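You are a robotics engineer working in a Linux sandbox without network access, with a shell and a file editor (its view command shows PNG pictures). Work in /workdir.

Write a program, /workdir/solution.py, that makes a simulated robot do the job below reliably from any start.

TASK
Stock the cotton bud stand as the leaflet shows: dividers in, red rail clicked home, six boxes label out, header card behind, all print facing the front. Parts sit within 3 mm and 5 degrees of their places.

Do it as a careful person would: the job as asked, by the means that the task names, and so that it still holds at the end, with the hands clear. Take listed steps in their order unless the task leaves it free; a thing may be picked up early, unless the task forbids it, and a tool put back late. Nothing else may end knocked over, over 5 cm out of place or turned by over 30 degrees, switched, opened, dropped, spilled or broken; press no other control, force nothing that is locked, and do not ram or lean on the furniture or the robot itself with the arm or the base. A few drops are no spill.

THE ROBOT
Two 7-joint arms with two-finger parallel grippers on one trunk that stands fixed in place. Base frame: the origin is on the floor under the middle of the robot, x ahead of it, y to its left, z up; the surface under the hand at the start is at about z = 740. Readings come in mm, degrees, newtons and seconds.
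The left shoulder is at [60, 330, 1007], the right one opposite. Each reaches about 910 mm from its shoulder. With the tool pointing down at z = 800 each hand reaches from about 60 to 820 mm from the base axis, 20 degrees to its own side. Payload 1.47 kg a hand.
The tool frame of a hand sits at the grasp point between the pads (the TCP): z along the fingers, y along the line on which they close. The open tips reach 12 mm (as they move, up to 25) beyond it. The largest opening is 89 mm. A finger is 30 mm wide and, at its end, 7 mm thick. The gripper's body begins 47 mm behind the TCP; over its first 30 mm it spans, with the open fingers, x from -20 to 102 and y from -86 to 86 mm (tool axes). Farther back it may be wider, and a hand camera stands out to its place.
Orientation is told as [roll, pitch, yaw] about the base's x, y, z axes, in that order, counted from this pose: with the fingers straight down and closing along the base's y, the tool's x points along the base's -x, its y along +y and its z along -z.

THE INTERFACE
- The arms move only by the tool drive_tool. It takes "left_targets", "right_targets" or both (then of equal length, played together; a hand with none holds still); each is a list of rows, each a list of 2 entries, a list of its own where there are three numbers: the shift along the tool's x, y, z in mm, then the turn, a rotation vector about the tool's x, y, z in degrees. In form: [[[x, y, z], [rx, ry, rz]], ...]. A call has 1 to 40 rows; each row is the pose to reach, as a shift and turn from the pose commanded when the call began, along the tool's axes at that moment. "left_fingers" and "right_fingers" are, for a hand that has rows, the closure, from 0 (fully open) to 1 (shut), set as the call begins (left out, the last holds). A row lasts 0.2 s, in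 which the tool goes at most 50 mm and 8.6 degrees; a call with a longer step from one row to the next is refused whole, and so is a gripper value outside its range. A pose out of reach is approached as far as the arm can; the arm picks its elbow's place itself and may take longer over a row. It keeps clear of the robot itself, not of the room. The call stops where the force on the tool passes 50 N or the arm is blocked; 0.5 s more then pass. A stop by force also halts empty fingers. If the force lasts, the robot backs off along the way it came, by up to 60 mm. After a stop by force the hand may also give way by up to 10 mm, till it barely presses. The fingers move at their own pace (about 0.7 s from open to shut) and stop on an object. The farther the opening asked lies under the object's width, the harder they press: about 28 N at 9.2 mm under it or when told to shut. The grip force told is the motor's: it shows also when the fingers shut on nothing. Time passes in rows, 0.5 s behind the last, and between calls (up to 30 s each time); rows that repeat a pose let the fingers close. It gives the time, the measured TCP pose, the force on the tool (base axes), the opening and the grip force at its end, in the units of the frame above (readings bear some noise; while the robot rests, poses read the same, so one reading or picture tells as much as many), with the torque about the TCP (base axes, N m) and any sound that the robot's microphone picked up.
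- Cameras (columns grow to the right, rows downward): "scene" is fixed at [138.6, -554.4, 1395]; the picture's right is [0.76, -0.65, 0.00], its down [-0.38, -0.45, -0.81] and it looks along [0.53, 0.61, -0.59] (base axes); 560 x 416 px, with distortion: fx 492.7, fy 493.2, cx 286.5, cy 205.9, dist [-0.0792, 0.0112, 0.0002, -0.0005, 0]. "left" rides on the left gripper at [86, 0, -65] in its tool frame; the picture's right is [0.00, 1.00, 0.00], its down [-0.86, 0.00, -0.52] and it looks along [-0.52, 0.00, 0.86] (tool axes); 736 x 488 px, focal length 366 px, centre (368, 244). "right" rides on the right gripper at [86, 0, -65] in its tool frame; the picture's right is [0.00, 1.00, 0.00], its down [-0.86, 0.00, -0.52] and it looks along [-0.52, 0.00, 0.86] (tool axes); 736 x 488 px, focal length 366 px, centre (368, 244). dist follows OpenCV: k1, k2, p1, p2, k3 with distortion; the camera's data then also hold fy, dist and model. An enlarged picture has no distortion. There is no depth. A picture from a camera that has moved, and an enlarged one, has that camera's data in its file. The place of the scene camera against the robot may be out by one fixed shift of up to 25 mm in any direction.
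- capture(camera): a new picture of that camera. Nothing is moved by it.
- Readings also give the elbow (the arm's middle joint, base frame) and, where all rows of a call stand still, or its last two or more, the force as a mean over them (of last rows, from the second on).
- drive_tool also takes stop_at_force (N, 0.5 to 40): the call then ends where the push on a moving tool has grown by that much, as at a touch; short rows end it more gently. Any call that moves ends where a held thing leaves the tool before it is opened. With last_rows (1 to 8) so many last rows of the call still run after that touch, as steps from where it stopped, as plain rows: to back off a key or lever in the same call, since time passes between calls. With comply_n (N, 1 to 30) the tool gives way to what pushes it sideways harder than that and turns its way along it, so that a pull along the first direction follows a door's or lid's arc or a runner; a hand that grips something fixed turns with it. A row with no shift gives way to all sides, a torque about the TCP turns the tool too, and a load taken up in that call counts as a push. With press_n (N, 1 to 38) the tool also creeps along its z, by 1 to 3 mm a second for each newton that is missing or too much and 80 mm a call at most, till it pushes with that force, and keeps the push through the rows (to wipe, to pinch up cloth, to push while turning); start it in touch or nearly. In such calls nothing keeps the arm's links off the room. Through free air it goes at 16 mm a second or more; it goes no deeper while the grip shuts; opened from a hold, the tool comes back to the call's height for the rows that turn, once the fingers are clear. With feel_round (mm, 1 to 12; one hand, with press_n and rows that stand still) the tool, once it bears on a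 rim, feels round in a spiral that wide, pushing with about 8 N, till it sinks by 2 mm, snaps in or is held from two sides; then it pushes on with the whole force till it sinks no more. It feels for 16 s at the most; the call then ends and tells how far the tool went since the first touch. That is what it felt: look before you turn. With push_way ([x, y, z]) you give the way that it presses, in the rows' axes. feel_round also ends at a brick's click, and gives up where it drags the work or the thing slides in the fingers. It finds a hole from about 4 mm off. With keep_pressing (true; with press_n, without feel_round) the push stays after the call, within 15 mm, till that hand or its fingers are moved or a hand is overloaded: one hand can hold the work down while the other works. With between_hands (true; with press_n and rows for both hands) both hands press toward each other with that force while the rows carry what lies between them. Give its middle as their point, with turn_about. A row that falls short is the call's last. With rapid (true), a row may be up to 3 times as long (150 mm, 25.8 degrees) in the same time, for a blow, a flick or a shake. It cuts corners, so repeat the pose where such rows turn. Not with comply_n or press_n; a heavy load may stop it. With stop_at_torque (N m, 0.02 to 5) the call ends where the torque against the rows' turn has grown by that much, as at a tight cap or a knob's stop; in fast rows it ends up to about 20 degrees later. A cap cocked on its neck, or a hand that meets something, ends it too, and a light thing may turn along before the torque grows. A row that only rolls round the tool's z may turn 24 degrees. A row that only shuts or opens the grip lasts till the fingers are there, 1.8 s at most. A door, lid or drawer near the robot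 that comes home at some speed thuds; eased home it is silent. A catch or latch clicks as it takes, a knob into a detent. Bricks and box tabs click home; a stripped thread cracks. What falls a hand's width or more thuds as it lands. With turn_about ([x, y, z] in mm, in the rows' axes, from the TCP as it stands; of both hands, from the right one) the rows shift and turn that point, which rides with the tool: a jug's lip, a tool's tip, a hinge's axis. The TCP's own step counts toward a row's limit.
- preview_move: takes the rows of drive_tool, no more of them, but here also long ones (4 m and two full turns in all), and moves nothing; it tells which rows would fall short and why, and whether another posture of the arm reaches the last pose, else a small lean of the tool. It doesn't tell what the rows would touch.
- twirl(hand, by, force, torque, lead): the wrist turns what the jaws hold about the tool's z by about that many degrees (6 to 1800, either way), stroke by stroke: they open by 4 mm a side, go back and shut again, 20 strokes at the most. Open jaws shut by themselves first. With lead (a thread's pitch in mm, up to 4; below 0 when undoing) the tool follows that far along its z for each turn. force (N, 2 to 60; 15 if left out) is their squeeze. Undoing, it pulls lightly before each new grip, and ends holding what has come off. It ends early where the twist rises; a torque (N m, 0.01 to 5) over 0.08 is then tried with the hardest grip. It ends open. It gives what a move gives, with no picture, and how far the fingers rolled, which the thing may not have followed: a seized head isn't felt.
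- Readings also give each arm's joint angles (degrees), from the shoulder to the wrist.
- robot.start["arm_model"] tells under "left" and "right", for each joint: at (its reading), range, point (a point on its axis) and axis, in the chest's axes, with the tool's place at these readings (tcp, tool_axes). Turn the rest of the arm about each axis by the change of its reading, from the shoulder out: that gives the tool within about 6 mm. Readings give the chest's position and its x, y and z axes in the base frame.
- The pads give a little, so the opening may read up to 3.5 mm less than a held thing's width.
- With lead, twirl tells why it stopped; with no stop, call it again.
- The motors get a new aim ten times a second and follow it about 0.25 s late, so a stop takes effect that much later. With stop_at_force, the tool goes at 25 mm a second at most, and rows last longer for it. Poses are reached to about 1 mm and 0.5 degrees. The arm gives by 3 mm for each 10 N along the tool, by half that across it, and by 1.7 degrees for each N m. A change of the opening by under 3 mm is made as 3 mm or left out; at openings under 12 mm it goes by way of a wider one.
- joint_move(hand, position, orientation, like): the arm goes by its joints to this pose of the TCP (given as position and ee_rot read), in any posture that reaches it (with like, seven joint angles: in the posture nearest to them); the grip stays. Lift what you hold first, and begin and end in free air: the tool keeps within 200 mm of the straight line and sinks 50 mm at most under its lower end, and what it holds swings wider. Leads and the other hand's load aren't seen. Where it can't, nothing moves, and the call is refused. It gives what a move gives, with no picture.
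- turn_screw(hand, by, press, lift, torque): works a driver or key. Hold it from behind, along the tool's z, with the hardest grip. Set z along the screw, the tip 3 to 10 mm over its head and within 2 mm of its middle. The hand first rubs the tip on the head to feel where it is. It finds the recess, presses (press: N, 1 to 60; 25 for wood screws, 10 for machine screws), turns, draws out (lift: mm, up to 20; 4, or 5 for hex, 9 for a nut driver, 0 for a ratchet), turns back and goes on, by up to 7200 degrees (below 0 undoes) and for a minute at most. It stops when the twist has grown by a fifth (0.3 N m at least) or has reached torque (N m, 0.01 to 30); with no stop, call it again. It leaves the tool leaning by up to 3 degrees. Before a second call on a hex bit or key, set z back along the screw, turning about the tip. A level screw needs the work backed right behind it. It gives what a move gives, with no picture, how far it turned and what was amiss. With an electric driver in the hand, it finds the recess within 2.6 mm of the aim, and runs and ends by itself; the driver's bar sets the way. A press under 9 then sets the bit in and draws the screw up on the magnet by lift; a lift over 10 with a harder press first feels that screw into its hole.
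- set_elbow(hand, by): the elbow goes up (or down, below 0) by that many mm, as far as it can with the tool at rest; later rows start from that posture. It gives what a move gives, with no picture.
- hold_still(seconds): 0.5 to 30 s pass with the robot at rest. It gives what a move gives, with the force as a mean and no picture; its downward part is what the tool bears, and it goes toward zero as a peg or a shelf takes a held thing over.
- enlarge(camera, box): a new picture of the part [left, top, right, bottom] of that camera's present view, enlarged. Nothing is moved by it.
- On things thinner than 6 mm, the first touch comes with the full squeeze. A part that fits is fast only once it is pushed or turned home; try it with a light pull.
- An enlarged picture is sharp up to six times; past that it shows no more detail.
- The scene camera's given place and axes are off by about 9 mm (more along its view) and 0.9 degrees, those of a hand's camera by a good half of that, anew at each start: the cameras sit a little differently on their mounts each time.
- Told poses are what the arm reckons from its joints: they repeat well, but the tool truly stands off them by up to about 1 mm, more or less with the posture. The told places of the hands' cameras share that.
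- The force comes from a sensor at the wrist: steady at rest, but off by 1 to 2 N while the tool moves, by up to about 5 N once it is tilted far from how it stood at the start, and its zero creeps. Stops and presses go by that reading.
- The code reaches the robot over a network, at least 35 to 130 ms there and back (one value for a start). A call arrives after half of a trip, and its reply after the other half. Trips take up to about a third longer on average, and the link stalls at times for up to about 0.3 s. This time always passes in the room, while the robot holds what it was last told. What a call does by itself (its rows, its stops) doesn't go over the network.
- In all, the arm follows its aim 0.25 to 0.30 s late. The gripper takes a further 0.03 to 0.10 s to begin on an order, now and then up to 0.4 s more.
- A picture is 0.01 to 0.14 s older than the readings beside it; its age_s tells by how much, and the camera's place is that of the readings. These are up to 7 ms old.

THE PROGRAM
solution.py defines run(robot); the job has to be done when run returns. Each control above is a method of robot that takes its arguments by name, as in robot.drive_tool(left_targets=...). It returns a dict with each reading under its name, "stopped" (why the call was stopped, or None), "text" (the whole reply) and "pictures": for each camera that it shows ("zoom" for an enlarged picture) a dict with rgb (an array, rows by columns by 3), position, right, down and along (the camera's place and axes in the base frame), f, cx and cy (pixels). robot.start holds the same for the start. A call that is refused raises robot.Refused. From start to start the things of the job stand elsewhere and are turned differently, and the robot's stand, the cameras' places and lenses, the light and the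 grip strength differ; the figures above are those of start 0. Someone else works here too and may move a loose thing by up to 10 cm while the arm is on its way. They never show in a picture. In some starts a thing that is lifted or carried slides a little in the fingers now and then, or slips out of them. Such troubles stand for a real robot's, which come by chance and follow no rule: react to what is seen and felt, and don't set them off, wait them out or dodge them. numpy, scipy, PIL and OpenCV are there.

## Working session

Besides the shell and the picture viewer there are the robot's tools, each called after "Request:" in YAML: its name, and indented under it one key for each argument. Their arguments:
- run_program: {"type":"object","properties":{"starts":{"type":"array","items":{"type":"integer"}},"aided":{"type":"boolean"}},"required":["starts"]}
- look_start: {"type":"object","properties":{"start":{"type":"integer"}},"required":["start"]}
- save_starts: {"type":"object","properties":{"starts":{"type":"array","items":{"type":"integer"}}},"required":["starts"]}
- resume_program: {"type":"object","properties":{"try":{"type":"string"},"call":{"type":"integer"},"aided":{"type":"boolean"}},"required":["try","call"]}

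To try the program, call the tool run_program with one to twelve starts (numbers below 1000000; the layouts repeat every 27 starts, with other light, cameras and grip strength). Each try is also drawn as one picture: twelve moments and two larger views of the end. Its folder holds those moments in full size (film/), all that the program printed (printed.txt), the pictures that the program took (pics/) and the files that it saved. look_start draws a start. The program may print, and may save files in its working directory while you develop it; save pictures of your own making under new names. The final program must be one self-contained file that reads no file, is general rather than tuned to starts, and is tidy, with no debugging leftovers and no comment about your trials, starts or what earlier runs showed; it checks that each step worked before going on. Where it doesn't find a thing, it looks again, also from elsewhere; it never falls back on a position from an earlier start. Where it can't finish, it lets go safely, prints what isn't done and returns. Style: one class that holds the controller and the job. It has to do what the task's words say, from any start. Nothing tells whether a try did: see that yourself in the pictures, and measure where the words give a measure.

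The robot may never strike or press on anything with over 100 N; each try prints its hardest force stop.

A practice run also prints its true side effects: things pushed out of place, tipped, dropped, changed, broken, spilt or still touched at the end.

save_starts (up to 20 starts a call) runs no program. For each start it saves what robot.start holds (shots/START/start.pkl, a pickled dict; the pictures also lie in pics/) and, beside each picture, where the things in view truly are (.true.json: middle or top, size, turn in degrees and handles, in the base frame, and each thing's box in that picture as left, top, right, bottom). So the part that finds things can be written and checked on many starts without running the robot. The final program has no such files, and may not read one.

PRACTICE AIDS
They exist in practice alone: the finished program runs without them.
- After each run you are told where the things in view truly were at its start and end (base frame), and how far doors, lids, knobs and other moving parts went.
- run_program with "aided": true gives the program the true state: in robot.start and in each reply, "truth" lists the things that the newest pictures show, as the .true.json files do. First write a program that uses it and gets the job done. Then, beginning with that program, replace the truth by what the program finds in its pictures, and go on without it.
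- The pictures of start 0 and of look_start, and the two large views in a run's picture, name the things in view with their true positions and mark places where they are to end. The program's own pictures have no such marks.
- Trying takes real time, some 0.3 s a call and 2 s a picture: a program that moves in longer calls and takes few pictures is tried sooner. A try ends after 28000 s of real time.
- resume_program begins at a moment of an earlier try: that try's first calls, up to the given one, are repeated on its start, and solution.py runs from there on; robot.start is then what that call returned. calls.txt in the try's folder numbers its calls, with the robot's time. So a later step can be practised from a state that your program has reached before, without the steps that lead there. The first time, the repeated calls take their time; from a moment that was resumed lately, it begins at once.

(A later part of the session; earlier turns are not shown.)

Request:
run_program:
  starts: [133,134,135,136,137,138,139,140,141,142,143,144]
  aided: true

```text
start 133: the program ran to its end; ended at 791 s after 413 calls; force stops 0; side effects: none; picture: runs/049_start133/film.png
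truly, at the start (base frame, mm): cotton bud stand middle [624.0, 111.0, 780.0], turned -93.0 degrees; lane divider middle [519.0, 487.0, 798.0], turned -4.0 degrees; lane divider middle [649.0, -315.0, 798.0], turned 18.0 degrees; header card middle [522.0, 528.0, 841.0], turned -4.0 degrees; new bud box middle [533.0, 363.0, 778.0], turned -89.0 degrees; new bud box middle [613.0, 380.0, 778.0], turned 111.0 degrees; new bud box middle [704.0, 364.0, 778.0], turned -102.0 degrees; new bud box middle [521.0, -169.0, 778.0], turned 66.0 degrees; new bud box middle [614.0, -192.0, 778.0], turned -91.0 degrees; new bud box middle [804.0, -140.0, 778.0], turned 177.0 degrees; price rail middle [458.0, 97.0, 761.0], turned -99.0 degrees; rail rest middle [458.0, 97.0, 747.0], turned -99.0 degrees; divider rest middle [649.0, -315.0, 755.0], turned 18.0 degrees; almond tester middle [520.0, -435.0, 792.0], turned -10.0 degrees; wild fig tester middle [605.0, -425.0, 792.0], turned -78.0 degrees; card rest middle [521.0, 507.0, 755.0], turned -4.0 degrees
truly, at the end (base frame, mm): cotton bud stand middle [624.0, 111.0, 780.0], turned -93.0 degrees; lane divider middle [626.0, 168.0, 799.0], turned -3.0 degrees; lane divider middle [620.0, 54.0, 799.0], turned -3.0 degrees; header card middle [696.0, 109.0, 871.0], turned -93.0 degrees; new bud box middle [655.0, 225.0, 844.0], turned -93.0 degrees; new bud box middle [579.0, 113.0, 796.0], turned -93.0 degrees; new bud box middle [650.0, 110.0, 844.0], turned -93.0 degrees; new bud box middle [573.0, -1.0, 796.0], turned -93.0 degrees; new bud box middle [644.0, -4.0, 844.0], turned -93.0 degrees; new bud box middle [584.0, 228.0, 796.0], turned -93.0 degrees; price rail middle [554.0, 115.0, 762.0], turned -93.0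 degrees; almond tester middle [520.0, -435.0, 792.0], turned -10.0 degrees; wild fig tester middle [605.0, -425.0, 792.0], turned -78.0 degrees
The stand is stocked.
cpu 118 calls 413

start 134: the program ran to its end; ended at 792 s after 407 calls; force stops 0; side effects: none; picture: runs/049_start134/film.png
truly, at the start (base frame, mm): cotton bud stand middle [658.0, 43.0, 780.0], turned -84.0 degrees; lane divider middle [516.0, 419.0, 798.0], turned -4.0 degrees; lane divider middle [612.0, -340.0, 798.0], turned 4.0 degrees; header card middle [519.0, 460.0, 841.0], turned -4.0 degrees; new bud box middle [494.0, 321.0, 778.0], turned -71.0 degrees; new bud box middle [610.0, 316.0, 778.0], turned 99.0 degrees; new bud box middle [720.0, 353.0, 778.0], turned -64.0 degrees; new bud box middle [501.0, -194.0, 778.0], turned 92.0 degrees; new bud box middle [586.0, -222.0, 778.0], turned -114.0 degrees; new bud box middle [751.0, -233.0, 778.0], turned -51.0 degrees; price rail middle [464.0, 64.0, 761.0], turned -105.0 degrees; rail rest middle [464.0, 64.0, 747.0], turned -105.0 degrees; divider rest middle [612.0, -340.0, 755.0], turned 4.0 degrees; card rest middle [517.0, 439.0, 755.0], turned -4.0 degrees; almond tester middle [520.0, -485.0, 792.0], turned -10.0 degrees; wild fig tester middle [605.0, -475.0, 792.0], turned -78.0 degrees
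truly, at the end (base frame, mm): cotton bud stand middle [658.0, 43.0, 780.0], turned -84.0 degrees; lane divider middle [651.0, 100.0, 799.0], turned 6.0 degrees; lane divider middle [664.0, -14.0, 799.0], turned 6.0 degrees; header card middle [728.0, 51.0, 871.0], turned -84.0 degrees; new bud box middle [671.0, 160.0, 844.0], turned -84.0 degrees; new bud box middle [613.0, 38.0, 796.0], turned -84.0 degrees; new bud box middle [684.0, 46.0, 844.0], turned -84.0 degrees; new bud box middle [603.0, 153.0, 796.0], turned -84.0 degrees; new bud box middle [695.0, -68.0, 844.0], turned -84.0 degrees; new bud box middle [625.0, -76.0, 796.0], turned -84.0 degrees; price rail middle [589.0, 35.0, 762.0], turned -84.0 degrees; almond tester middle [520.0, -485.0, 792.0], turned -10.0 degrees; card rest middle [517.0, 437.0, 755.0], turned -4.0 degrees
The stand is stocked.
cpu 107 calls 407

start 135: the program ran to its end; ended at 729 s after 346 calls; force stops 0; side effects: none; picture: runs/049_start135/film.png
truly, at the start (base frame, mm): cotton bud stand middle [636.0, 110.0, 780.0], turned -93.0 degrees; lane divider middle [631.0, 505.0, 798.0], turned -17.0 degrees; lane divider middle [619.0, -329.0, 798.0], turned -3.0 degrees; header card middle [643.0, 544.0, 841.0], turned -17.0 degrees; new bud box middle [482.0, 357.0, 778.0], turned -167.0 degrees; new bud box middle [593.0, 369.0, 778.0], turned 103.0 degrees; new bud box middle [668.0, 378.0, 778.0], turned -84.0 degrees; new bud box middle [518.0, -187.0, 778.0], turned -27.0 degrees; new bud box middle [630.0, -176.0, 778.0], turned 98.0 degrees; new bud box middle [814.0, -159.0, 778.0], turned -120.0 degrees; price rail middle [463.0, 114.0, 761.0], turned -82.0 degrees; large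 wash carton middle [400.0, 778.0, 807.0], turned -96.0 degrees; price card middle [290.0, 780.0, 776.0], turned 180.0 degrees; price card rest middle [290.0, 780.0, 751.0], turned -180.0 degrees; small cream carton middle [500.0, 780.0, 785.0], turned -177.0 degrees; rail rest middle [463.0, 114.0, 747.0], turned -82.0 degrees
truly, at the end (base frame, mm): cotton bud stand middle [636.0, 110.0, 780.0], turned -93.0 degrees; lane divider middle [637.0, 168.0, 799.0], turned -3.0 degrees; lane divider middle [632.0, 54.0, 799.0], turned -3.0 degrees; header card middle [724.0, 517.0, 863.0], turned -17.0 degrees; new bud box middle [667.0, 225.0, 844.0], turned -92.0 degrees; new bud box middle [593.0, 369.0, 778.0], turned 103.0 degrees; new bud box middle [661.0, 109.0, 844.0], turned -92.0 degrees; new bud box middle [656.0, -5.0, 844.0], turned -93.0 degrees; new bud box middle [279.0, 68.0, 761.0], turned -45.0 degrees; new bud box middle [814.0, -159.0, 778.0], turned -120.0 degrees; price rail middle [566.0, 114.0, 762.0], turned -93.0 degrees; almond tester middle [520.0, -435.0, 792.0], turned -10.0 degrees; wild fig tester middle [605.0, -425.0, 792.0], turned -78.0 degrees
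Setback: the box 6 slipped out of the fingers.
Setback: the right hand did not get through.
Setback: the right hand did not get through.
Setback: the right hand did not get through.
Setback: the right hand did not get through.
Setback: the right hand did not get through.
Setback: the right hand did not get through.
Setback: the right hand did not get through.
Not done: box, box, box, card
cpu 103 calls 346

start 136: the program ran to its end; ended at 882 s after 462 calls; force stops 0; side effects: none; picture: runs/049_start136/film.png
truly, at the start (base frame, mm): cotton bud stand middle [671.0, 46.0, 780.0], turned -84.0 degrees; lane divider middle [714.0, 462.0, 798.0], turned 21.0 degrees; lane divider middle [589.0, -339.0, 798.0], turned -13.0 degrees; header card middle [700.0, 500.0, 841.0], turned 21.0 degrees; new bud box middle [435.0, 305.0, 778.0], turned -82.0 degrees; new bud box middle [515.0, 301.0, 778.0], turned 92.0 degrees; new bud box middle [640.0, 325.0, 778.0], turned -79.0 degrees; new bud box middle [441.0, -208.0, 778.0], turned 80.0 degrees; new bud box middle [627.0, -224.0, 778.0], turned -86.0 degrees; new bud box middle [735.0, -262.0, 778.0], turned -59.0 degrees; price rail middle [465.0, 49.0, 761.0], turned -75.0 degrees; rail rest middle [465.0, 49.0, 747.0], turned -75.0 degrees; divider rest middle [589.0, -339.0, 755.0], turned -13.0 degrees; almond tester middle [520.0, -485.0, 792.0], turned -10.0 degrees
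truly, at the end (base frame, mm): cotton bud stand middle [671.0, 46.0, 780.0], turned -84.0 degrees; lane divider middle [662.0, 104.0, 799.0], turned 6.0 degrees; lane divider middle [675.0, -11.0, 798.0], turned 6.0 degrees; header card middle [743.0, 53.0, 871.0], turned -84.0 degrees; new bud box middle [683.0, 164.0, 844.0], turned -84.0 degrees; new bud box middle [626.0, 42.0, 796.0], turned -84.0 degrees; new bud box middle [695.0, 50.0, 844.0], turned -84.0 degrees; new bud box middle [614.0, 157.0, 796.0], turned -84.0 degrees; new bud box middle [707.0, -65.0, 844.0], turned -84.0 degrees; new bud box middle [638.0, -71.0, 796.0], turned -84.0 degrees; price rail middle [601.0, 39.0, 762.0], turned -84.0 degrees; almond tester middle [520.0, -485.0, 792.0], turned -10.0 degrees; divider rest middle [589.0, -339.0, 755.0], turned -12.0 degrees
Setback: the box 6 slipped out of the fingers.
Setback: the box 4 is not where it was.
The stand is stocked.
cpu 116 calls 462

start 137: the program ran to its end; ended at 872 s after 462 calls; force stops 0; side effects: none; picture: runs/049_start137/film.png
truly, at the start (base frame, mm): cotton bud stand middle [692.0, 90.0, 780.0], turned -96.0 degrees; lane divider middle [593.0, 492.0, 798.0], turned -14.0 degrees; lane divider middle [631.0, -330.0, 798.0], turned -21.0 degrees; header card middle [603.0, 531.0, 841.0], turned -14.0 degrees; new bud box middle [428.0, 302.0, 778.0], turned -77.0 degrees; new bud box middle [609.0, 367.0, 778.0], turned 101.0 degrees; new bud box middle [753.0, 352.0, 778.0], turned -95.0 degrees; new bud box middle [454.0, -168.0, 778.0], turned 84.0 degrees; new bud box middle [564.0, -189.0, 778.0], turned -127.0 degrees; new bud box middle [685.0, -174.0, 778.0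], turned -139.0 degrees; price rail middle [527.0, 101.0, 761.0], turned -84.0 degrees; rail rest middle [527.0, 101.0, 747.0], turned -84.0 degrees; card rest middle [598.0, 511.0, 755.0], turned -14.0 degrees
truly, at the end (base frame, mm): cotton bud stand middle [675.0, 88.0, 780.0], turned -90.0 degrees; lane divider middle [674.0, 146.0, 799.0], turned 0.0 degrees; lane divider middle [674.0, 31.0, 799.0], turned 0.0 degrees; header card middle [745.0, 88.0, 871.0], turned -90.0 degrees; new bud box middle [700.0, 88.0, 844.0], turned -90.0 degrees; new bud box middle [629.0, 204.0, 796.0], turned -90.0 degrees; new bud box middle [699.0, 203.0, 844.0], turned -90.0 degrees; new bud box middle [631.0, -26.0, 796.0], turned -90.0 degrees; new bud box middle [701.0, -26.0, 844.0], turned -89.0 degrees; new bud box middle [632.0, 89.0, 796.0], turned -90.0 degrees; price rail middle [605.0, 88.0, 762.0], turned -90.0 degrees; almond tester middle [520.0, -435.0, 792.0], turned -10.0 degrees; wild fig tester middle [605.0, -425.0, 792.0], turned -78.0 degrees
Setback: the left divider is not where it was.
The stand is stocked.
cpu 118 calls 462

start 138: the program ran to its end; ended at 819 s after 417 calls; force stops 0; side effects: none; picture: runs/049_start138/film.png
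truly, at the start (base frame, mm): cotton bud stand middle [633.0, -50.0, 780.0], turned -89.0 degrees; lane divider middle [685.0, 366.0, 798.0], turned 16.0 degrees; lane divider middle [742.0, -439.0, 798.0], turned -30.0 degrees; header card middle [674.0, 405.0, 841.0], turned 16.0 degrees; new bud box middle [476.0, 215.0, 778.0], turned -83.0 degrees; new bud box middle [563.0, 227.0, 778.0], turned 72.0 degrees; new bud box middle [800.0, 216.0, 778.0], turned 31.0 degrees; new bud box middle [503.0, -302.0, 778.0], turned 64.0 degrees; new bud box middle [606.0, -354.0, 778.0], turned -86.0 degrees; new bud box middle [695.0, -299.0, 778.0], turned -109.0 degrees; price rail middle [459.0, -37.0, 761.0], turned -81.0 degrees; large wash carton middle [400.0, 628.0, 807.0], turned -96.0 degrees; small cream carton middle [500.0, 630.0, 785.0], turned -177.0 degrees; price card middle [290.0, 630.0, 776.0], turned -180.0 degrees; price card rest middle [290.0, 630.0, 751.0], turned -180.0 degrees; rail rest middle [459.0, -37.0, 747.0], turned -81.0 degrees
truly, at the end (base frame, mm): cotton bud stand middle [633.0, -50.0, 780.0], turned -89.0 degrees; lane divider middle [629.0, 7.0, 799.0], turned 1.0 degrees; lane divider middle [633.0, -108.0, 799.0], turned 1.0 degrees; header card middle [706.0, -50.0, 871.0], turned -89.0 degrees; new bud box middle [656.0, 65.0, 844.0], turned -89.0 degrees; new bud box middle [588.0, -51.0, 796.0], turned -89.0 degrees; new bud box middle [590.0, -166.0, 796.0], turned -89.0 degrees; new bud box middle [586.0, 64.0, 796.0], turned -89.0 degrees; new bud box middle [658.0, -50.0, 844.0], turned -89.0 degrees; new bud box middle [660.0, -165.0, 844.0], turned -89.0 degrees; price rail middle [563.0, -52.0, 762.0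], turned -89.0 degrees
Setback: the way to the left divider is not free.
The stand is stocked.
cpu 155 calls 417

start 139: the program ran to its end; ended at 845 s after 451 calls; force stops 0; side effects: none; picture: runs/049_start139/film.png
truly, at the start (base frame, mm): cotton bud stand middle [679.0, 33.0, 780.0], turned -93.0 degrees; lane divider middle [595.0, -375.0, 798.0], turned 17.0 degrees; header card middle [727.0, 491.0, 841.0], turned 26.0 degrees; new bud box middle [518.0, 348.0, 778.0], turned -131.0 degrees; new bud box middle [613.0, 289.0, 778.0], turned 90.0 degrees; new bud box middle [771.0, 316.0, 778.0], turned -94.0 degrees; new bud box middle [470.0, -210.0, 778.0], turned 62.0 degrees; new bud box middle [586.0, -235.0, 778.0], turned -81.0 degrees; new bud box middle [739.0, -227.0, 778.0], turned -72.0 degrees; price rail middle [517.0, 72.0, 761.0], turned -80.0 degrees; large wash carton middle [400.0, 728.0, 807.0], turned -96.0 degrees; price card middle [290.0, 730.0, 776.0], turned -180.0 degrees; price card rest middle [290.0, 730.0, 751.0], turned -180.0 degrees; small cream carton middle [500.0, 730.0, 785.0], turned -177.0 degrees; rail rest middle [517.0, 72.0, 747.0], turned -80.0 degrees
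truly, at the end (base frame, mm): cotton bud stand middle [671.0, 32.0, 780.0], turned -90.0 degrees; lane divider middle [670.0, 90.0, 799.0], turned 0.0 degrees; lane divider middle [669.0, -25.0, 799.0], turned 0.0 degrees; header card middle [740.0, 32.0, 871.0], turned -90.0 degrees; new bud box middle [696.0, 32.0, 844.0], turned -90.0 degrees; new bud box middle [696.0, 147.0, 844.0], turned -90.0 degrees; new bud box middle [626.0, -83.0, 796.0], turned -90.0 degrees; new bud box middle [625.0, 146.0, 796.0], turned -90.0 degrees; new bud box middle [696.0, -83.0, 844.0], turned -90.0 degrees; new bud box middle [626.0, 32.0, 796.0], turned -90.0 degrees; price rail middle [601.0, 32.0, 762.0], turned -90.0 degrees; almond tester middle [520.0, -485.0, 792.0], turned -10.0 degrees
Setback: the card is not where it was.
The stand is stocked.
cpu 117 calls 451

start 140: the program ran to its end; ended at 807 s after 421 calls; force stops 0; side effects: none; picture: runs/049_start140/film.png
truly, at the start (base frame, mm): cotton bud stand middle [655.0, 134.0, 780.0], turned -95.0 degrees; lane divider middle [649.0, 548.0, 798.0], turned -4.0 degrees; lane divider middle [725.0, -267.0, 798.0], turned -20.0 degrees; header card middle [652.0, 589.0, 841.0], turned -4.0 degrees; new bud box middle [526.0, 424.0, 778.0], turned -106.0 degrees; new bud box middle [618.0, 440.0, 778.0], turned 65.0 degrees; new bud box middle [802.0, 391.0, 778.0], turned -85.0 degrees; new bud box middle [477.0, -121.0, 778.0], turned 59.0 degrees; new bud box middle [615.0, -123.0, 778.0], turned -106.0 degrees; new bud box middle [709.0, -141.0, 778.0], turned -68.0 degrees; price rail middle [516.0, 140.0, 761.0], turned -89.0 degrees; rail rest middle [516.0, 140.0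, 747.0], turned -89.0 degrees; almond tester middle [520.0, -385.0, 792.0], turned -10.0 degrees
truly, at the end (base frame, mm): cotton bud stand middle [655.0, 134.0, 780.0], turned -95.0 degrees; lane divider middle [659.0, 191.0, 799.0], turned -5.0 degrees; lane divider middle [648.0, 77.0, 799.0], turned -5.0 degrees; header card middle [724.0, 128.0, 871.0], turned -95.0 degrees; new bud box middle [679.0, 132.0, 844.0], turned -95.0 degrees; new bud box middle [690.0, 247.0, 844.0], turned -95.0 degrees; new bud box middle [599.0, 24.0, 796.0], turned -95.0 degrees; new bud box middle [621.0, 251.0, 796.0], turned -96.0 degrees; new bud box middle [611.0, 138.0, 796.0], turned -95.0 degrees; new bud box middle [669.0, 18.0, 844.0], turned -95.0 degrees; price rail middle [585.0, 141.0, 762.0], turned -95.0 degrees; almond tester middle [520.0, -385.0, 792.0], turned -10.0 degrees; wild fig tester middle [605.0, -375.0, 792.0], turned -78.0 degrees; almond ticket middle [480.0, -535.0, 771.0], turned -90.0 degrees
The stand is stocked.
cpu 121 calls 421

start 141: the program ran to its end; ended at 882 s after 434 calls; force stops 0; side effects: none; picture: runs/049_start141/film.png
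truly, at the start (base frame, mm): cotton bud stand middle [656.0, 108.0, 780.0], turned -97.0 degrees; lane divider middle [524.0, 493.0, 798.0], turned 13.0 degrees; lane divider middle [484.0, -268.0, 798.0], turned 10.0 degrees; header card middle [514.0, 533.0, 841.0], turned 13.0 degrees; new bud box middle [438.0, 358.0, 778.0], turned -96.0 degrees; new bud box middle [521.0, 367.0, 778.0], turned 97.0 degrees; new bud box middle [832.0, 336.0, 778.0], turned -93.0 degrees; new bud box middle [461.0, -156.0, 778.0], turned -162.0 degrees; new bud box middle [615.0, -173.0, 778.0], turned -93.0 degrees; new bud box middle [713.0, -176.0, 778.0], turned 129.0 degrees; price rail middle [494.0, 82.0, 761.0], turned -83.0 degrees; almond ticket middle [480.0, -585.0, 771.0], turned -90.0 degrees; wild fig ticket middle [480.0, -660.0, 771.0], turned -90.0 degrees; almond tester middle [520.0, -435.0, 792.0], turned -10.0 degrees; rail rest middle [494.0, 82.0, 747.0], turned -83.0 degrees; ticket rest middle [480.0, -660.0, 751.0], turned -90.0 degrees
truly, at the end (base frame, mm): cotton bud stand middle [653.0, 107.0, 780.0], turned -96.0 degrees; lane divider middle [657.0, 165.0, 799.0], turned -6.0 degrees; lane divider middle [645.0, 50.0, 799.0], turned -6.0 degrees; header card middle [722.0, 100.0, 871.0], turned -96.0 degrees; new bud box middle [677.0, 106.0, 844.0], turned -96.0 degrees; new bud box middle [689.0, 219.0, 844.0], turned -96.0 degrees; new bud box middle [598.0, -2.0, 796.0], turned -96.0 degrees; new bud box middle [666.0, -9.0, 844.0], turned -96.0 degrees; new bud box middle [608.0, 112.0, 796.0], turned -96.0 degrees; new bud box middle [619.0, 225.0, 796.0], turned -96.0 degrees; price rail middle [583.0, 114.0, 762.0], turned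 -96.0 degrees; almond tester middle [520.0, -435.0, 792.0], turned -10.0 degrees; divider rest middle [484.0, -268.0, 755.0], turned 10.0 degrees; wild fig tester middle [605.0, -425.0, 792.0], turned -78.0 degrees
Setback: the left hand did not get through.
The stand is stocked.
cpu 203 calls 434

start 142: the program ran to its end; ended at 809 s after 402 calls; force stops 0; side effects: none; picture: runs/049_start142/film.png
truly, at the start (base frame, mm): cotton bud stand middle [655.0, 116.0, 780.0], turned -88.0 degrees; lane divider middle [552.0, 482.0, 798.0], turned -12.0 degrees; lane divider middle [544.0, -294.0, 798.0], turned -15.0 degrees; header card middle [560.0, 521.0, 841.0], turned -12.0 degrees; new bud box middle [502.0, 355.0, 778.0], turned -177.0 degrees; new bud box middle [614.0, 368.0, 778.0], turned 96.0 degrees; new bud box middle [705.0, 371.0, 778.0], turned -82.0 degrees; new bud box middle [528.0, -150.0, 778.0], turned 72.0 degrees; new bud box middle [625.0, -179.0, 778.0], turned -98.0 degrees; new bud box middle [721.0, -192.0, 778.0], turned -110.0 degrees; price rail middle [475.0, 104.0, 761.0], turned -80.0 degrees; rail rest middle [475.0, 104.0, 747.0], turned -80.0 degrees; divider rest middle [544.0, -294.0, 755.0], turned -15.0 degrees; card rest middle [556.0, 501.0, 755.0], turned -12.0 degrees; almond tester middle [520.0, -435.0, 792.0], turned -10.0 degrees; wild fig tester middle [605.0, -425.0, 792.0], turned -78.0 degrees
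truly, at the end (base frame, mm): cotton bud stand middle [655.0, 116.0, 780.0], turned -88.0 degrees; lane divider middle [651.0, 173.0, 799.0], turned 2.0 degrees; lane divider middle [654.0, 59.0, 799.0], turned 2.0 degrees; header card middle [725.0, 119.0, 871.0], turned -88.0 degrees; new bud box middle [680.0, 117.0, 844.0], turned -88.0 degrees; new bud box middle [684.0, 2.0, 844.0], turned -88.0 degrees; new bud box middle [677.0, 232.0, 844.0], turned -88.0 degrees; new bud box middle [613.0, 0.0, 796.0], turned -88.0 degrees; new bud box middle [611.0, 115.0, 796.0], turned -88.0 degrees; new bud box middle [606.0, 229.0, 796.0], turned -88.0 degrees; price rail middle [585.0, 114.0, 762.0], turned -88.0 degrees; almond tester middle [520.0, -435.0, 792.0], turned -10.0 degrees; divider rest middle [544.0, -294.0, 755.0], turned -16.0 degrees; wild fig tester middle [605.0, -425.0, 792.0], turned -78.0 degrees
The stand is stocked.
cpu 132 calls 402

start 143: the program ran to its end; ended at 801 s after 429 calls; force stops 0; side effects: none; picture: runs/049_start143/film.png
truly, at the start (base frame, mm): cotton bud stand middle [716.0, 98.0, 780.0], turned -89.0 degrees; lane divider middle [645.0, 498.0, 798.0], turned 4.0 degrees; lane divider middle [743.0, -321.0, 798.0], turned 30.0 degrees; header card middle [643.0, 538.0, 841.0], turned 4.0 degrees; new bud box middle [541.0, 351.0, 778.0], turned 114.0 degrees; new bud box middle [643.0, 353.0, 778.0], turned 80.0 degrees; new bud box middle [751.0, 372.0, 778.0], turned -87.0 degrees; new bud box middle [520.0, -152.0, 778.0], turned 160.0 degrees; new bud box middle [667.0, -183.0, 778.0], turned -101.0 degrees; new bud box middle [852.0, -160.0, 778.0], turned -115.0 degrees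; price rail middle [546.0, 94.0, 761.0], turned -98.0 degrees; rail rest middle [546.0, 94.0, 747.0], turned -98.0 degrees; card rest middle [644.0, 518.0, 755.0], turned 4.0 degrees
truly, at the end (base frame, mm): cotton bud stand middle [701.0, 94.0, 780.0], turned -83.0 degrees; lane divider middle [693.0, 151.0, 799.0], turned 7.0 degrees; lane divider middle [706.0, 37.0, 798.0], turned 7.0 degrees; header card middle [770.0, 101.0, 871.0], turned -83.0 degrees; new bud box middle [725.0, 97.0, 844.0], turned -83.0 degrees; new bud box middle [737.0, -18.0, 844.0], turned -84.0 degrees; new bud box middle [713.0, 211.0, 844.0], turned -83.0 degrees; new bud box middle [643.0, 203.0, 796.0], turned -84.0 degrees; new bud box middle [657.0, 89.0, 796.0], turned -83.0 degrees; new bud box middle [670.0, -25.0, 796.0], turned -83.0 degrees; price rail middle [631.0, 86.0, 762.0], turned -83.0 degrees; almond tester middle [570.0, -435.0, 792.0], turned -10.0 degrees
The stand is stocked.
cpu 119 calls 429

start 144: the program ran to its end; ended at 1103 s after 598 calls; force stops 0; side effects: none; picture: runs/049_start144/film.png
truly, at the start (base frame, mm): cotton bud stand middle [686.0, 44.0, 780.0], turned -88.0 degrees; lane divider middle [737.0, 434.0, 798.0], turned 3.0 degrees; lane divider middle [610.0, -355.0, 798.0], turned -12.0 degrees; header card middle [735.0, 474.0, 841.0], turned 3.0 degrees; new bud box middle [547.0, 346.0, 778.0], turned -90.0 degrees; new bud box middle [617.0, 316.0, 778.0], turned 92.0 degrees; new bud box middle [774.0, 312.0, 778.0], turned -81.0 degrees; new bud box middle [482.0, -252.0, 778.0], turned 95.0 degrees; new bud box middle [619.0, -223.0, 778.0], turned -91.0 degrees; new bud box middle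 [773.0, -283.0, 778.0], turned -8.0 degrees; price rail middle [476.0, 49.0, 761.0], turned -96.0 degrees; large wash carton middle [400.0, 728.0, 807.0], turned -96.0 degrees; rail rest middle [476.0, 49.0, 747.0], turned -96.0 degrees; price card middle [290.0, 730.0, 776.0], turned 180.0 degrees; price card rest middle [290.0, 730.0, 751.0], turned -180.0 degrees; small cream carton middle [500.0, 730.0, 785.0], turned -177.0 degrees
truly, at the end (base frame, mm): cotton bud stand middle [685.0, 43.0, 780.0], turned -87.0 degrees; lane divider middle [679.0, 101.0, 799.0], turned 3.0 degrees; lane divider middle [686.0, -14.0, 799.0], turned 3.0 degrees; header card middle [755.0, 46.0, 871.0], turned -87.0 degrees; new bud box middle [710.0, 44.0, 844.0], turned -87.0 degrees; new bud box middle [704.0, 159.0, 844.0], turned -87.0 degrees; new bud box middle [645.0, -74.0, 796.0], turned -87.0 degrees; new bud box middle [642.0, 41.0, 796.0], turned -87.0 degrees; new bud box middle [715.0, -71.0, 844.0], turned -88.0 degrees; new bud box middle [636.0, 156.0, 796.0], turned -87.0 degrees; price rail middle [615.0, 40.0, 762.0], turned -87.0 degrees; almond tester middle [520.0, -485.0, 792.0], turned -10.0 degrees
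Setback: the box 2 is not where it was.
Setback: the box 6 slipped out of the fingers.
Setback: the box 3 slipped out of the fingers.
Setback: the box 3 slipped out of the fingers.
The stand is stocked.
cpu 142 calls 598
```

```bash
cd /workdir && cat ev.sh lg.sh; grep -n "slipped" runs/049_start135/log.txt | head; W=220 ./lg.sh 049_start135 290 346 | cut -c1-220 | tail -75
```

```text
#!/bin/bash
# ev.sh run from to : events only
awk -v a=${2:-0} -v b=${3:-99999} '/^[0-9]/{n=$1} n>=a && n<=b' runs/$1/log.txt | grep -E "# (plan|DROP|fallen|slid\?|close|hand over|stopped|check)|^RuntimeError|^[A-Za-z]*Error" | awk '/slid\?|fallen\?/{k=$1 $3; if(k==p) next; p=k} {print}' | sed -E 's/  +/ /g; s/\[ /[/g; s/RuntimeError: /!! /' | cut -c1-${W:-150}
#!/bin/bash
# lg.sh run from to : compact log
grep -v -E 'hold_still|capture|enlarge' runs/$1/log.txt | awk -v a=${2:-0} -v b=${3:-99999} '$1>=a && $1<=b' | sed -E 's/ q \[[^]]*\]//; s/drive_tool/dr/; s/joint_move/jm/; s/  +/ /g; s/\[ /[/g; s/the force on the tool changed.*/TOUCH/' | cut -c1-${W:-230}
340:    raise RuntimeError(f'the {part.name} slipped out of the fingers')
341:RuntimeError: the box 6 slipped out of the fingers
292 jm right t 565.9 [458.7, -173.3, 1015.8] [5.4, 2.1, -96.4] F [0.2, 0.1, 0.9] w 88.8 0.1 
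293 jm right t 568.8 [492.7, -207.0, 1014.5] [-6.3, -5.5, 151.0] F [0.6, -0.1, 0.7] w 88.8 0.1 
294 jm right t 571.6 [527.5, -244.0, 1016.7] [17.8, -7.2, 38.3] F [0.3, 0.2, 0.8] w 88.8 0.0 
297 jm right t 574.8 [622.8, -181.7, 1019.9] [13.7, -1.3, 100.6] F [0.3, -0.2, 1.0] w 88.8 0.0 
300 jm right t 579.3 [605.6, -162.5, 1027.4] [-14.3, -10.2, -140.5] F [0.7, 0.1, 1.0] w 88.8 0.1 
301 jm right t 582.5 [589.4, -143.9, 1037.2] [1.4, 22.8, -23.3] F [0.7, 0.0, 1.3] w 88.8 0.0 
303 # slid? [box 6 [504.4 -153.4 739.7] [-0.1 0.1 -28.8] s=0.26 n=1421]
303 # slid? [box 6 [504.8 -152.8 740.2] [0.1 -0.1 150.9] s=0.25 n=1417]
303 # slid? [box 6 [483.3 -199.7 739.7] [0. -0. -20.5] s=0.24 n=1388]
303 # slid? [box 6 [497.6 -161.5 740.1] [-0. 0. 140.5] s=0.23 n=1436]
303 # slid? [box 6 [500.8 -160.8 739.9] [0.2 -0. -20.9] s=0.22 n=1381]
303 # slid? [box 6 [492.6 -185.9 740.1] [0. -0. -110.4] s=0.21 n=1313]
303 # slid? [box 6 [504.6 -160.2 740.2] [0. 0. 108.9] s=0.20 n=1420]
303 # slid? [box 6 [483.9 -197. 740. ] [-0. 0. 160.3] s=0.20 n=1401]
303 # slid? [box 6 [506.8 -204.4 740. ] [-0. -0. 179.5] s=0.18 n=1419]
303 # slid? [box 6 [522.5 -203.4 739.9] [-0. 0. 1.7] s=0.18 n=1482]
303 # slid? [box 6 [488.8 -65.2 740.5] [-0.1 -0. -79.7] s=0.16 n=1378]
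303 # slid? [box 6 [489.1 -63.8 740.6] [0.1 0. 99.6] s=0.16 n=1332]
303 # fallen? [box 6 [512.2 -135.9 761.5] [-90.3 0.2 154.3] s=0.82 n=1254]
303 # plan box 6 right 8.47 34 76 [3.71 -8.9 38. -84.92 35.18 -35.18]
304 jm left t 597.4 [399.9, 330.2, 1160.3] [-0.1, 0.1, 179.9] F [0.7, -0.4, -0.3] w 88.8 0.0 
305 dr right t 598.7 [589.5, -143.9, 1037.3] [1.4, 22.8, -23.4] F [0.5, 0.1, 1.0] w 88.8 0.1 
306 jm right t 600.0 [538.0, -191.4, 838.7] [0.7, 44.8, -25.1] F [0.3, 0.1, 1.1] w 88.8 0.0 
307 dr right t 601.4 [539.1, -191.4, 822.1] [0.8, 44.8, -25.0] F [0.5, 0.2, 1.2] w 88.8 0.1 
309 # close look [box 6 [513. -136. 762.1] [-90.4 0.2 154. ] s=0.69 n=164]
310 dr right t 603.7 [539.0, -191.5, 822.1] [0.8, 44.8, -25.5] F [0.6, 0.4, 0.8] w 88.8 0.1 
311 dr right t 608.2 [492.9, -168.3, 770.5] [0.8, 44.8, -25.5] F [0.6, 0.2, 1.1] w 88.8 0.0 
312 dr right t 609.8 [492.6, -168.4, 770.4] [0.7, 44.8, -25.5] F [0.5, 0.2, 1.3] w 75.9 18.8 
313 dr right t 611.1 [492.2, -168.6, 784.3] [0.7, 44.9, -25.6] F [0.2, 0.3, 0.0] w 75.9 18.6 
314 dr right t 612.4 [492.7, -168.7, 812.8] [0.8, 44.9, -25.5] F [0.5, 0.2, 0.4] w 75.9 18.6 
315 dr right t 614.8 [492.1, -168.9, 844.9] [0.8, 44.8, -25.5] F [0.5, 0.2, 0.1] w 75.9 18.6 
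316 dr right t 623.0 [370.3, -70.1, 843.9] [0.2, -44.9, 177.3] F [0.4, 0.6, 1.3] w 75.9 15.6 
317 dr right t 624.1 [370.4, -71.0, 844.0] [0.2, -44.9, 177.2] F [0.8, 0.1, 0.8] w 75.9 16.5 stopped in row 1 (right hand): TOUCH
318 dr right t 625.0 [370.5, -69.6, 843.8] [0.0, -45.2, 177.3] F [0.8, -0.1, 1.3] w 75.9 15.7 
318 # Traceback (most recent call last):
320 dr right t 630.4 [370.0, -69.1, 903.4] [-0.3, -45.2, 177.6] F [0.9, 0.4, 0.0] w 75.9 16.3 
321 dr right t 633.4 [364.6, -31.7, 843.9] [-0.2, -45.0, -122.6] F [0.3, -0.1, 2.9] w 75.9 16.1 
322 dr right t 634.4 [364.4, -31.5, 843.9] [-0.2, -45.0, -122.7] F [0.9, 0.3, 1.2] w 75.9 16.4 stopped in row 1 (right hand): TOUCH
323 dr right t 635.3 [365.0, -32.9, 843.9] [-0.2, -44.9, -122.1] F [0.9, 0.8, 0.7] w 75.9 16.2 
323 # Traceback (most recent call last):
325 dr right t 640.6 [364.8, -33.7, 904.3] [-0.2, -45.0, -122.2] F [0.9, 0.5, 0.4] w 75.9 15.8 
326 dr right t 643.4 [357.9, -9.1, 836.6] [0.7, -44.9, -63.2] F [2.5, 0.1, 18.7] w 75.9 17.0 
327 dr right t 647.2 [364.8, -33.3, 903.9] [-0.4, -44.8, -121.8] F [1.0, 0.4, -0.1] w 75.9 15.3 
327 # Traceback (most recent call last):
329 dr right t 652.5 [364.6, -33.7, 964.2] [-0.4, -44.7, -121.7] F [1.0, 0.4, 0.0] w 75.9 15.5 
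330 dr right t 654.8 [361.7, 9.3, 835.3] [0.3, -45.1, -92.8] F [-0.7, -4.6, 19.0] w 75.9 17.0 
331 dr right t 661.2 [365.5, -33.7, 964.0] [-0.5, -44.7, -121.4] F [0.7, 0.1, -0.2] w 75.9 15.6 
331 # Traceback (most recent call last):
333 dr right t 666.4 [364.5, -34.0, 1024.0] [-0.5, -44.7, -121.3] F [0.8, 0.4, 0.0] w 75.9 15.8 
334 dr right t 671.4 [365.9, -7.2, 834.6] [-0.2, -45.4, 117.7] F [-0.7, 0.3, 15.0] w 75.9 16.7 
335 dr right t 680.0 [365.3, -33.8, 1023.9] [-0.7, -44.6, -121.1] F [0.7, 0.2, 0.1] w 75.9 15.4 
335 # Traceback (most recent call last):
337 dr right t 685.2 [365.5, -34.8, 1083.5] [-0.7, -44.6, -121.2] F [0.9, 0.4, 0.1] w 75.9 15.4 
338 dr right t 690.0 [352.0, 21.5, 834.3] [0.0, -45.5, -2.7] F [-0.1, -2.1, 13.4] w 75.9 15.7 
339 dr right t 701.1 [365.6, -34.1, 1083.5] [-0.5, -44.5, -120.9] F [0.8, 0.2, 0.0] w 75.9 15.5 
339 # Traceback (most recent call last):
341 dr right t 707.0 [353.4, 26.0, 833.8] [0.4, -45.4, -32.9] F [1.5, -1.0, 12.7] w 75.9 16.1 
342 dr right t 718.3 [365.1, -35.1, 1084.6] [-0.6, -44.4, -121.0] F [1.1, 0.4, 0.5] w 75.9 15.6 
342 # Traceback (most recent call last):
343 dr right t 723.4 [360.6, 3.5, 870.0] [-0.1, -45.0, 112.2] F [0.3, 0.1, 1.3] w 71.3 0.1 stopped in row 22 (right hand): the held thing left the tool; the comm 
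344 dr right t 725.4 [360.5, 2.7, 901.8] [-0.2, -44.9, 112.3] F [0.6, 0.2, 0.8] w 71.3 0.0 
345 jm right t 726.8 [419.1, -119.8, 1032.9] [-22.2, -19.8, 161.3] F [0.5, -0.2, 0.6] w 71.3 0.0 
346 jm right t 729.1 [400.9, -329.3, 1160.2] [0.2, -0.1, 180.0] F [0.5, 0.0, 0.9] w 71.3 0.1 
```

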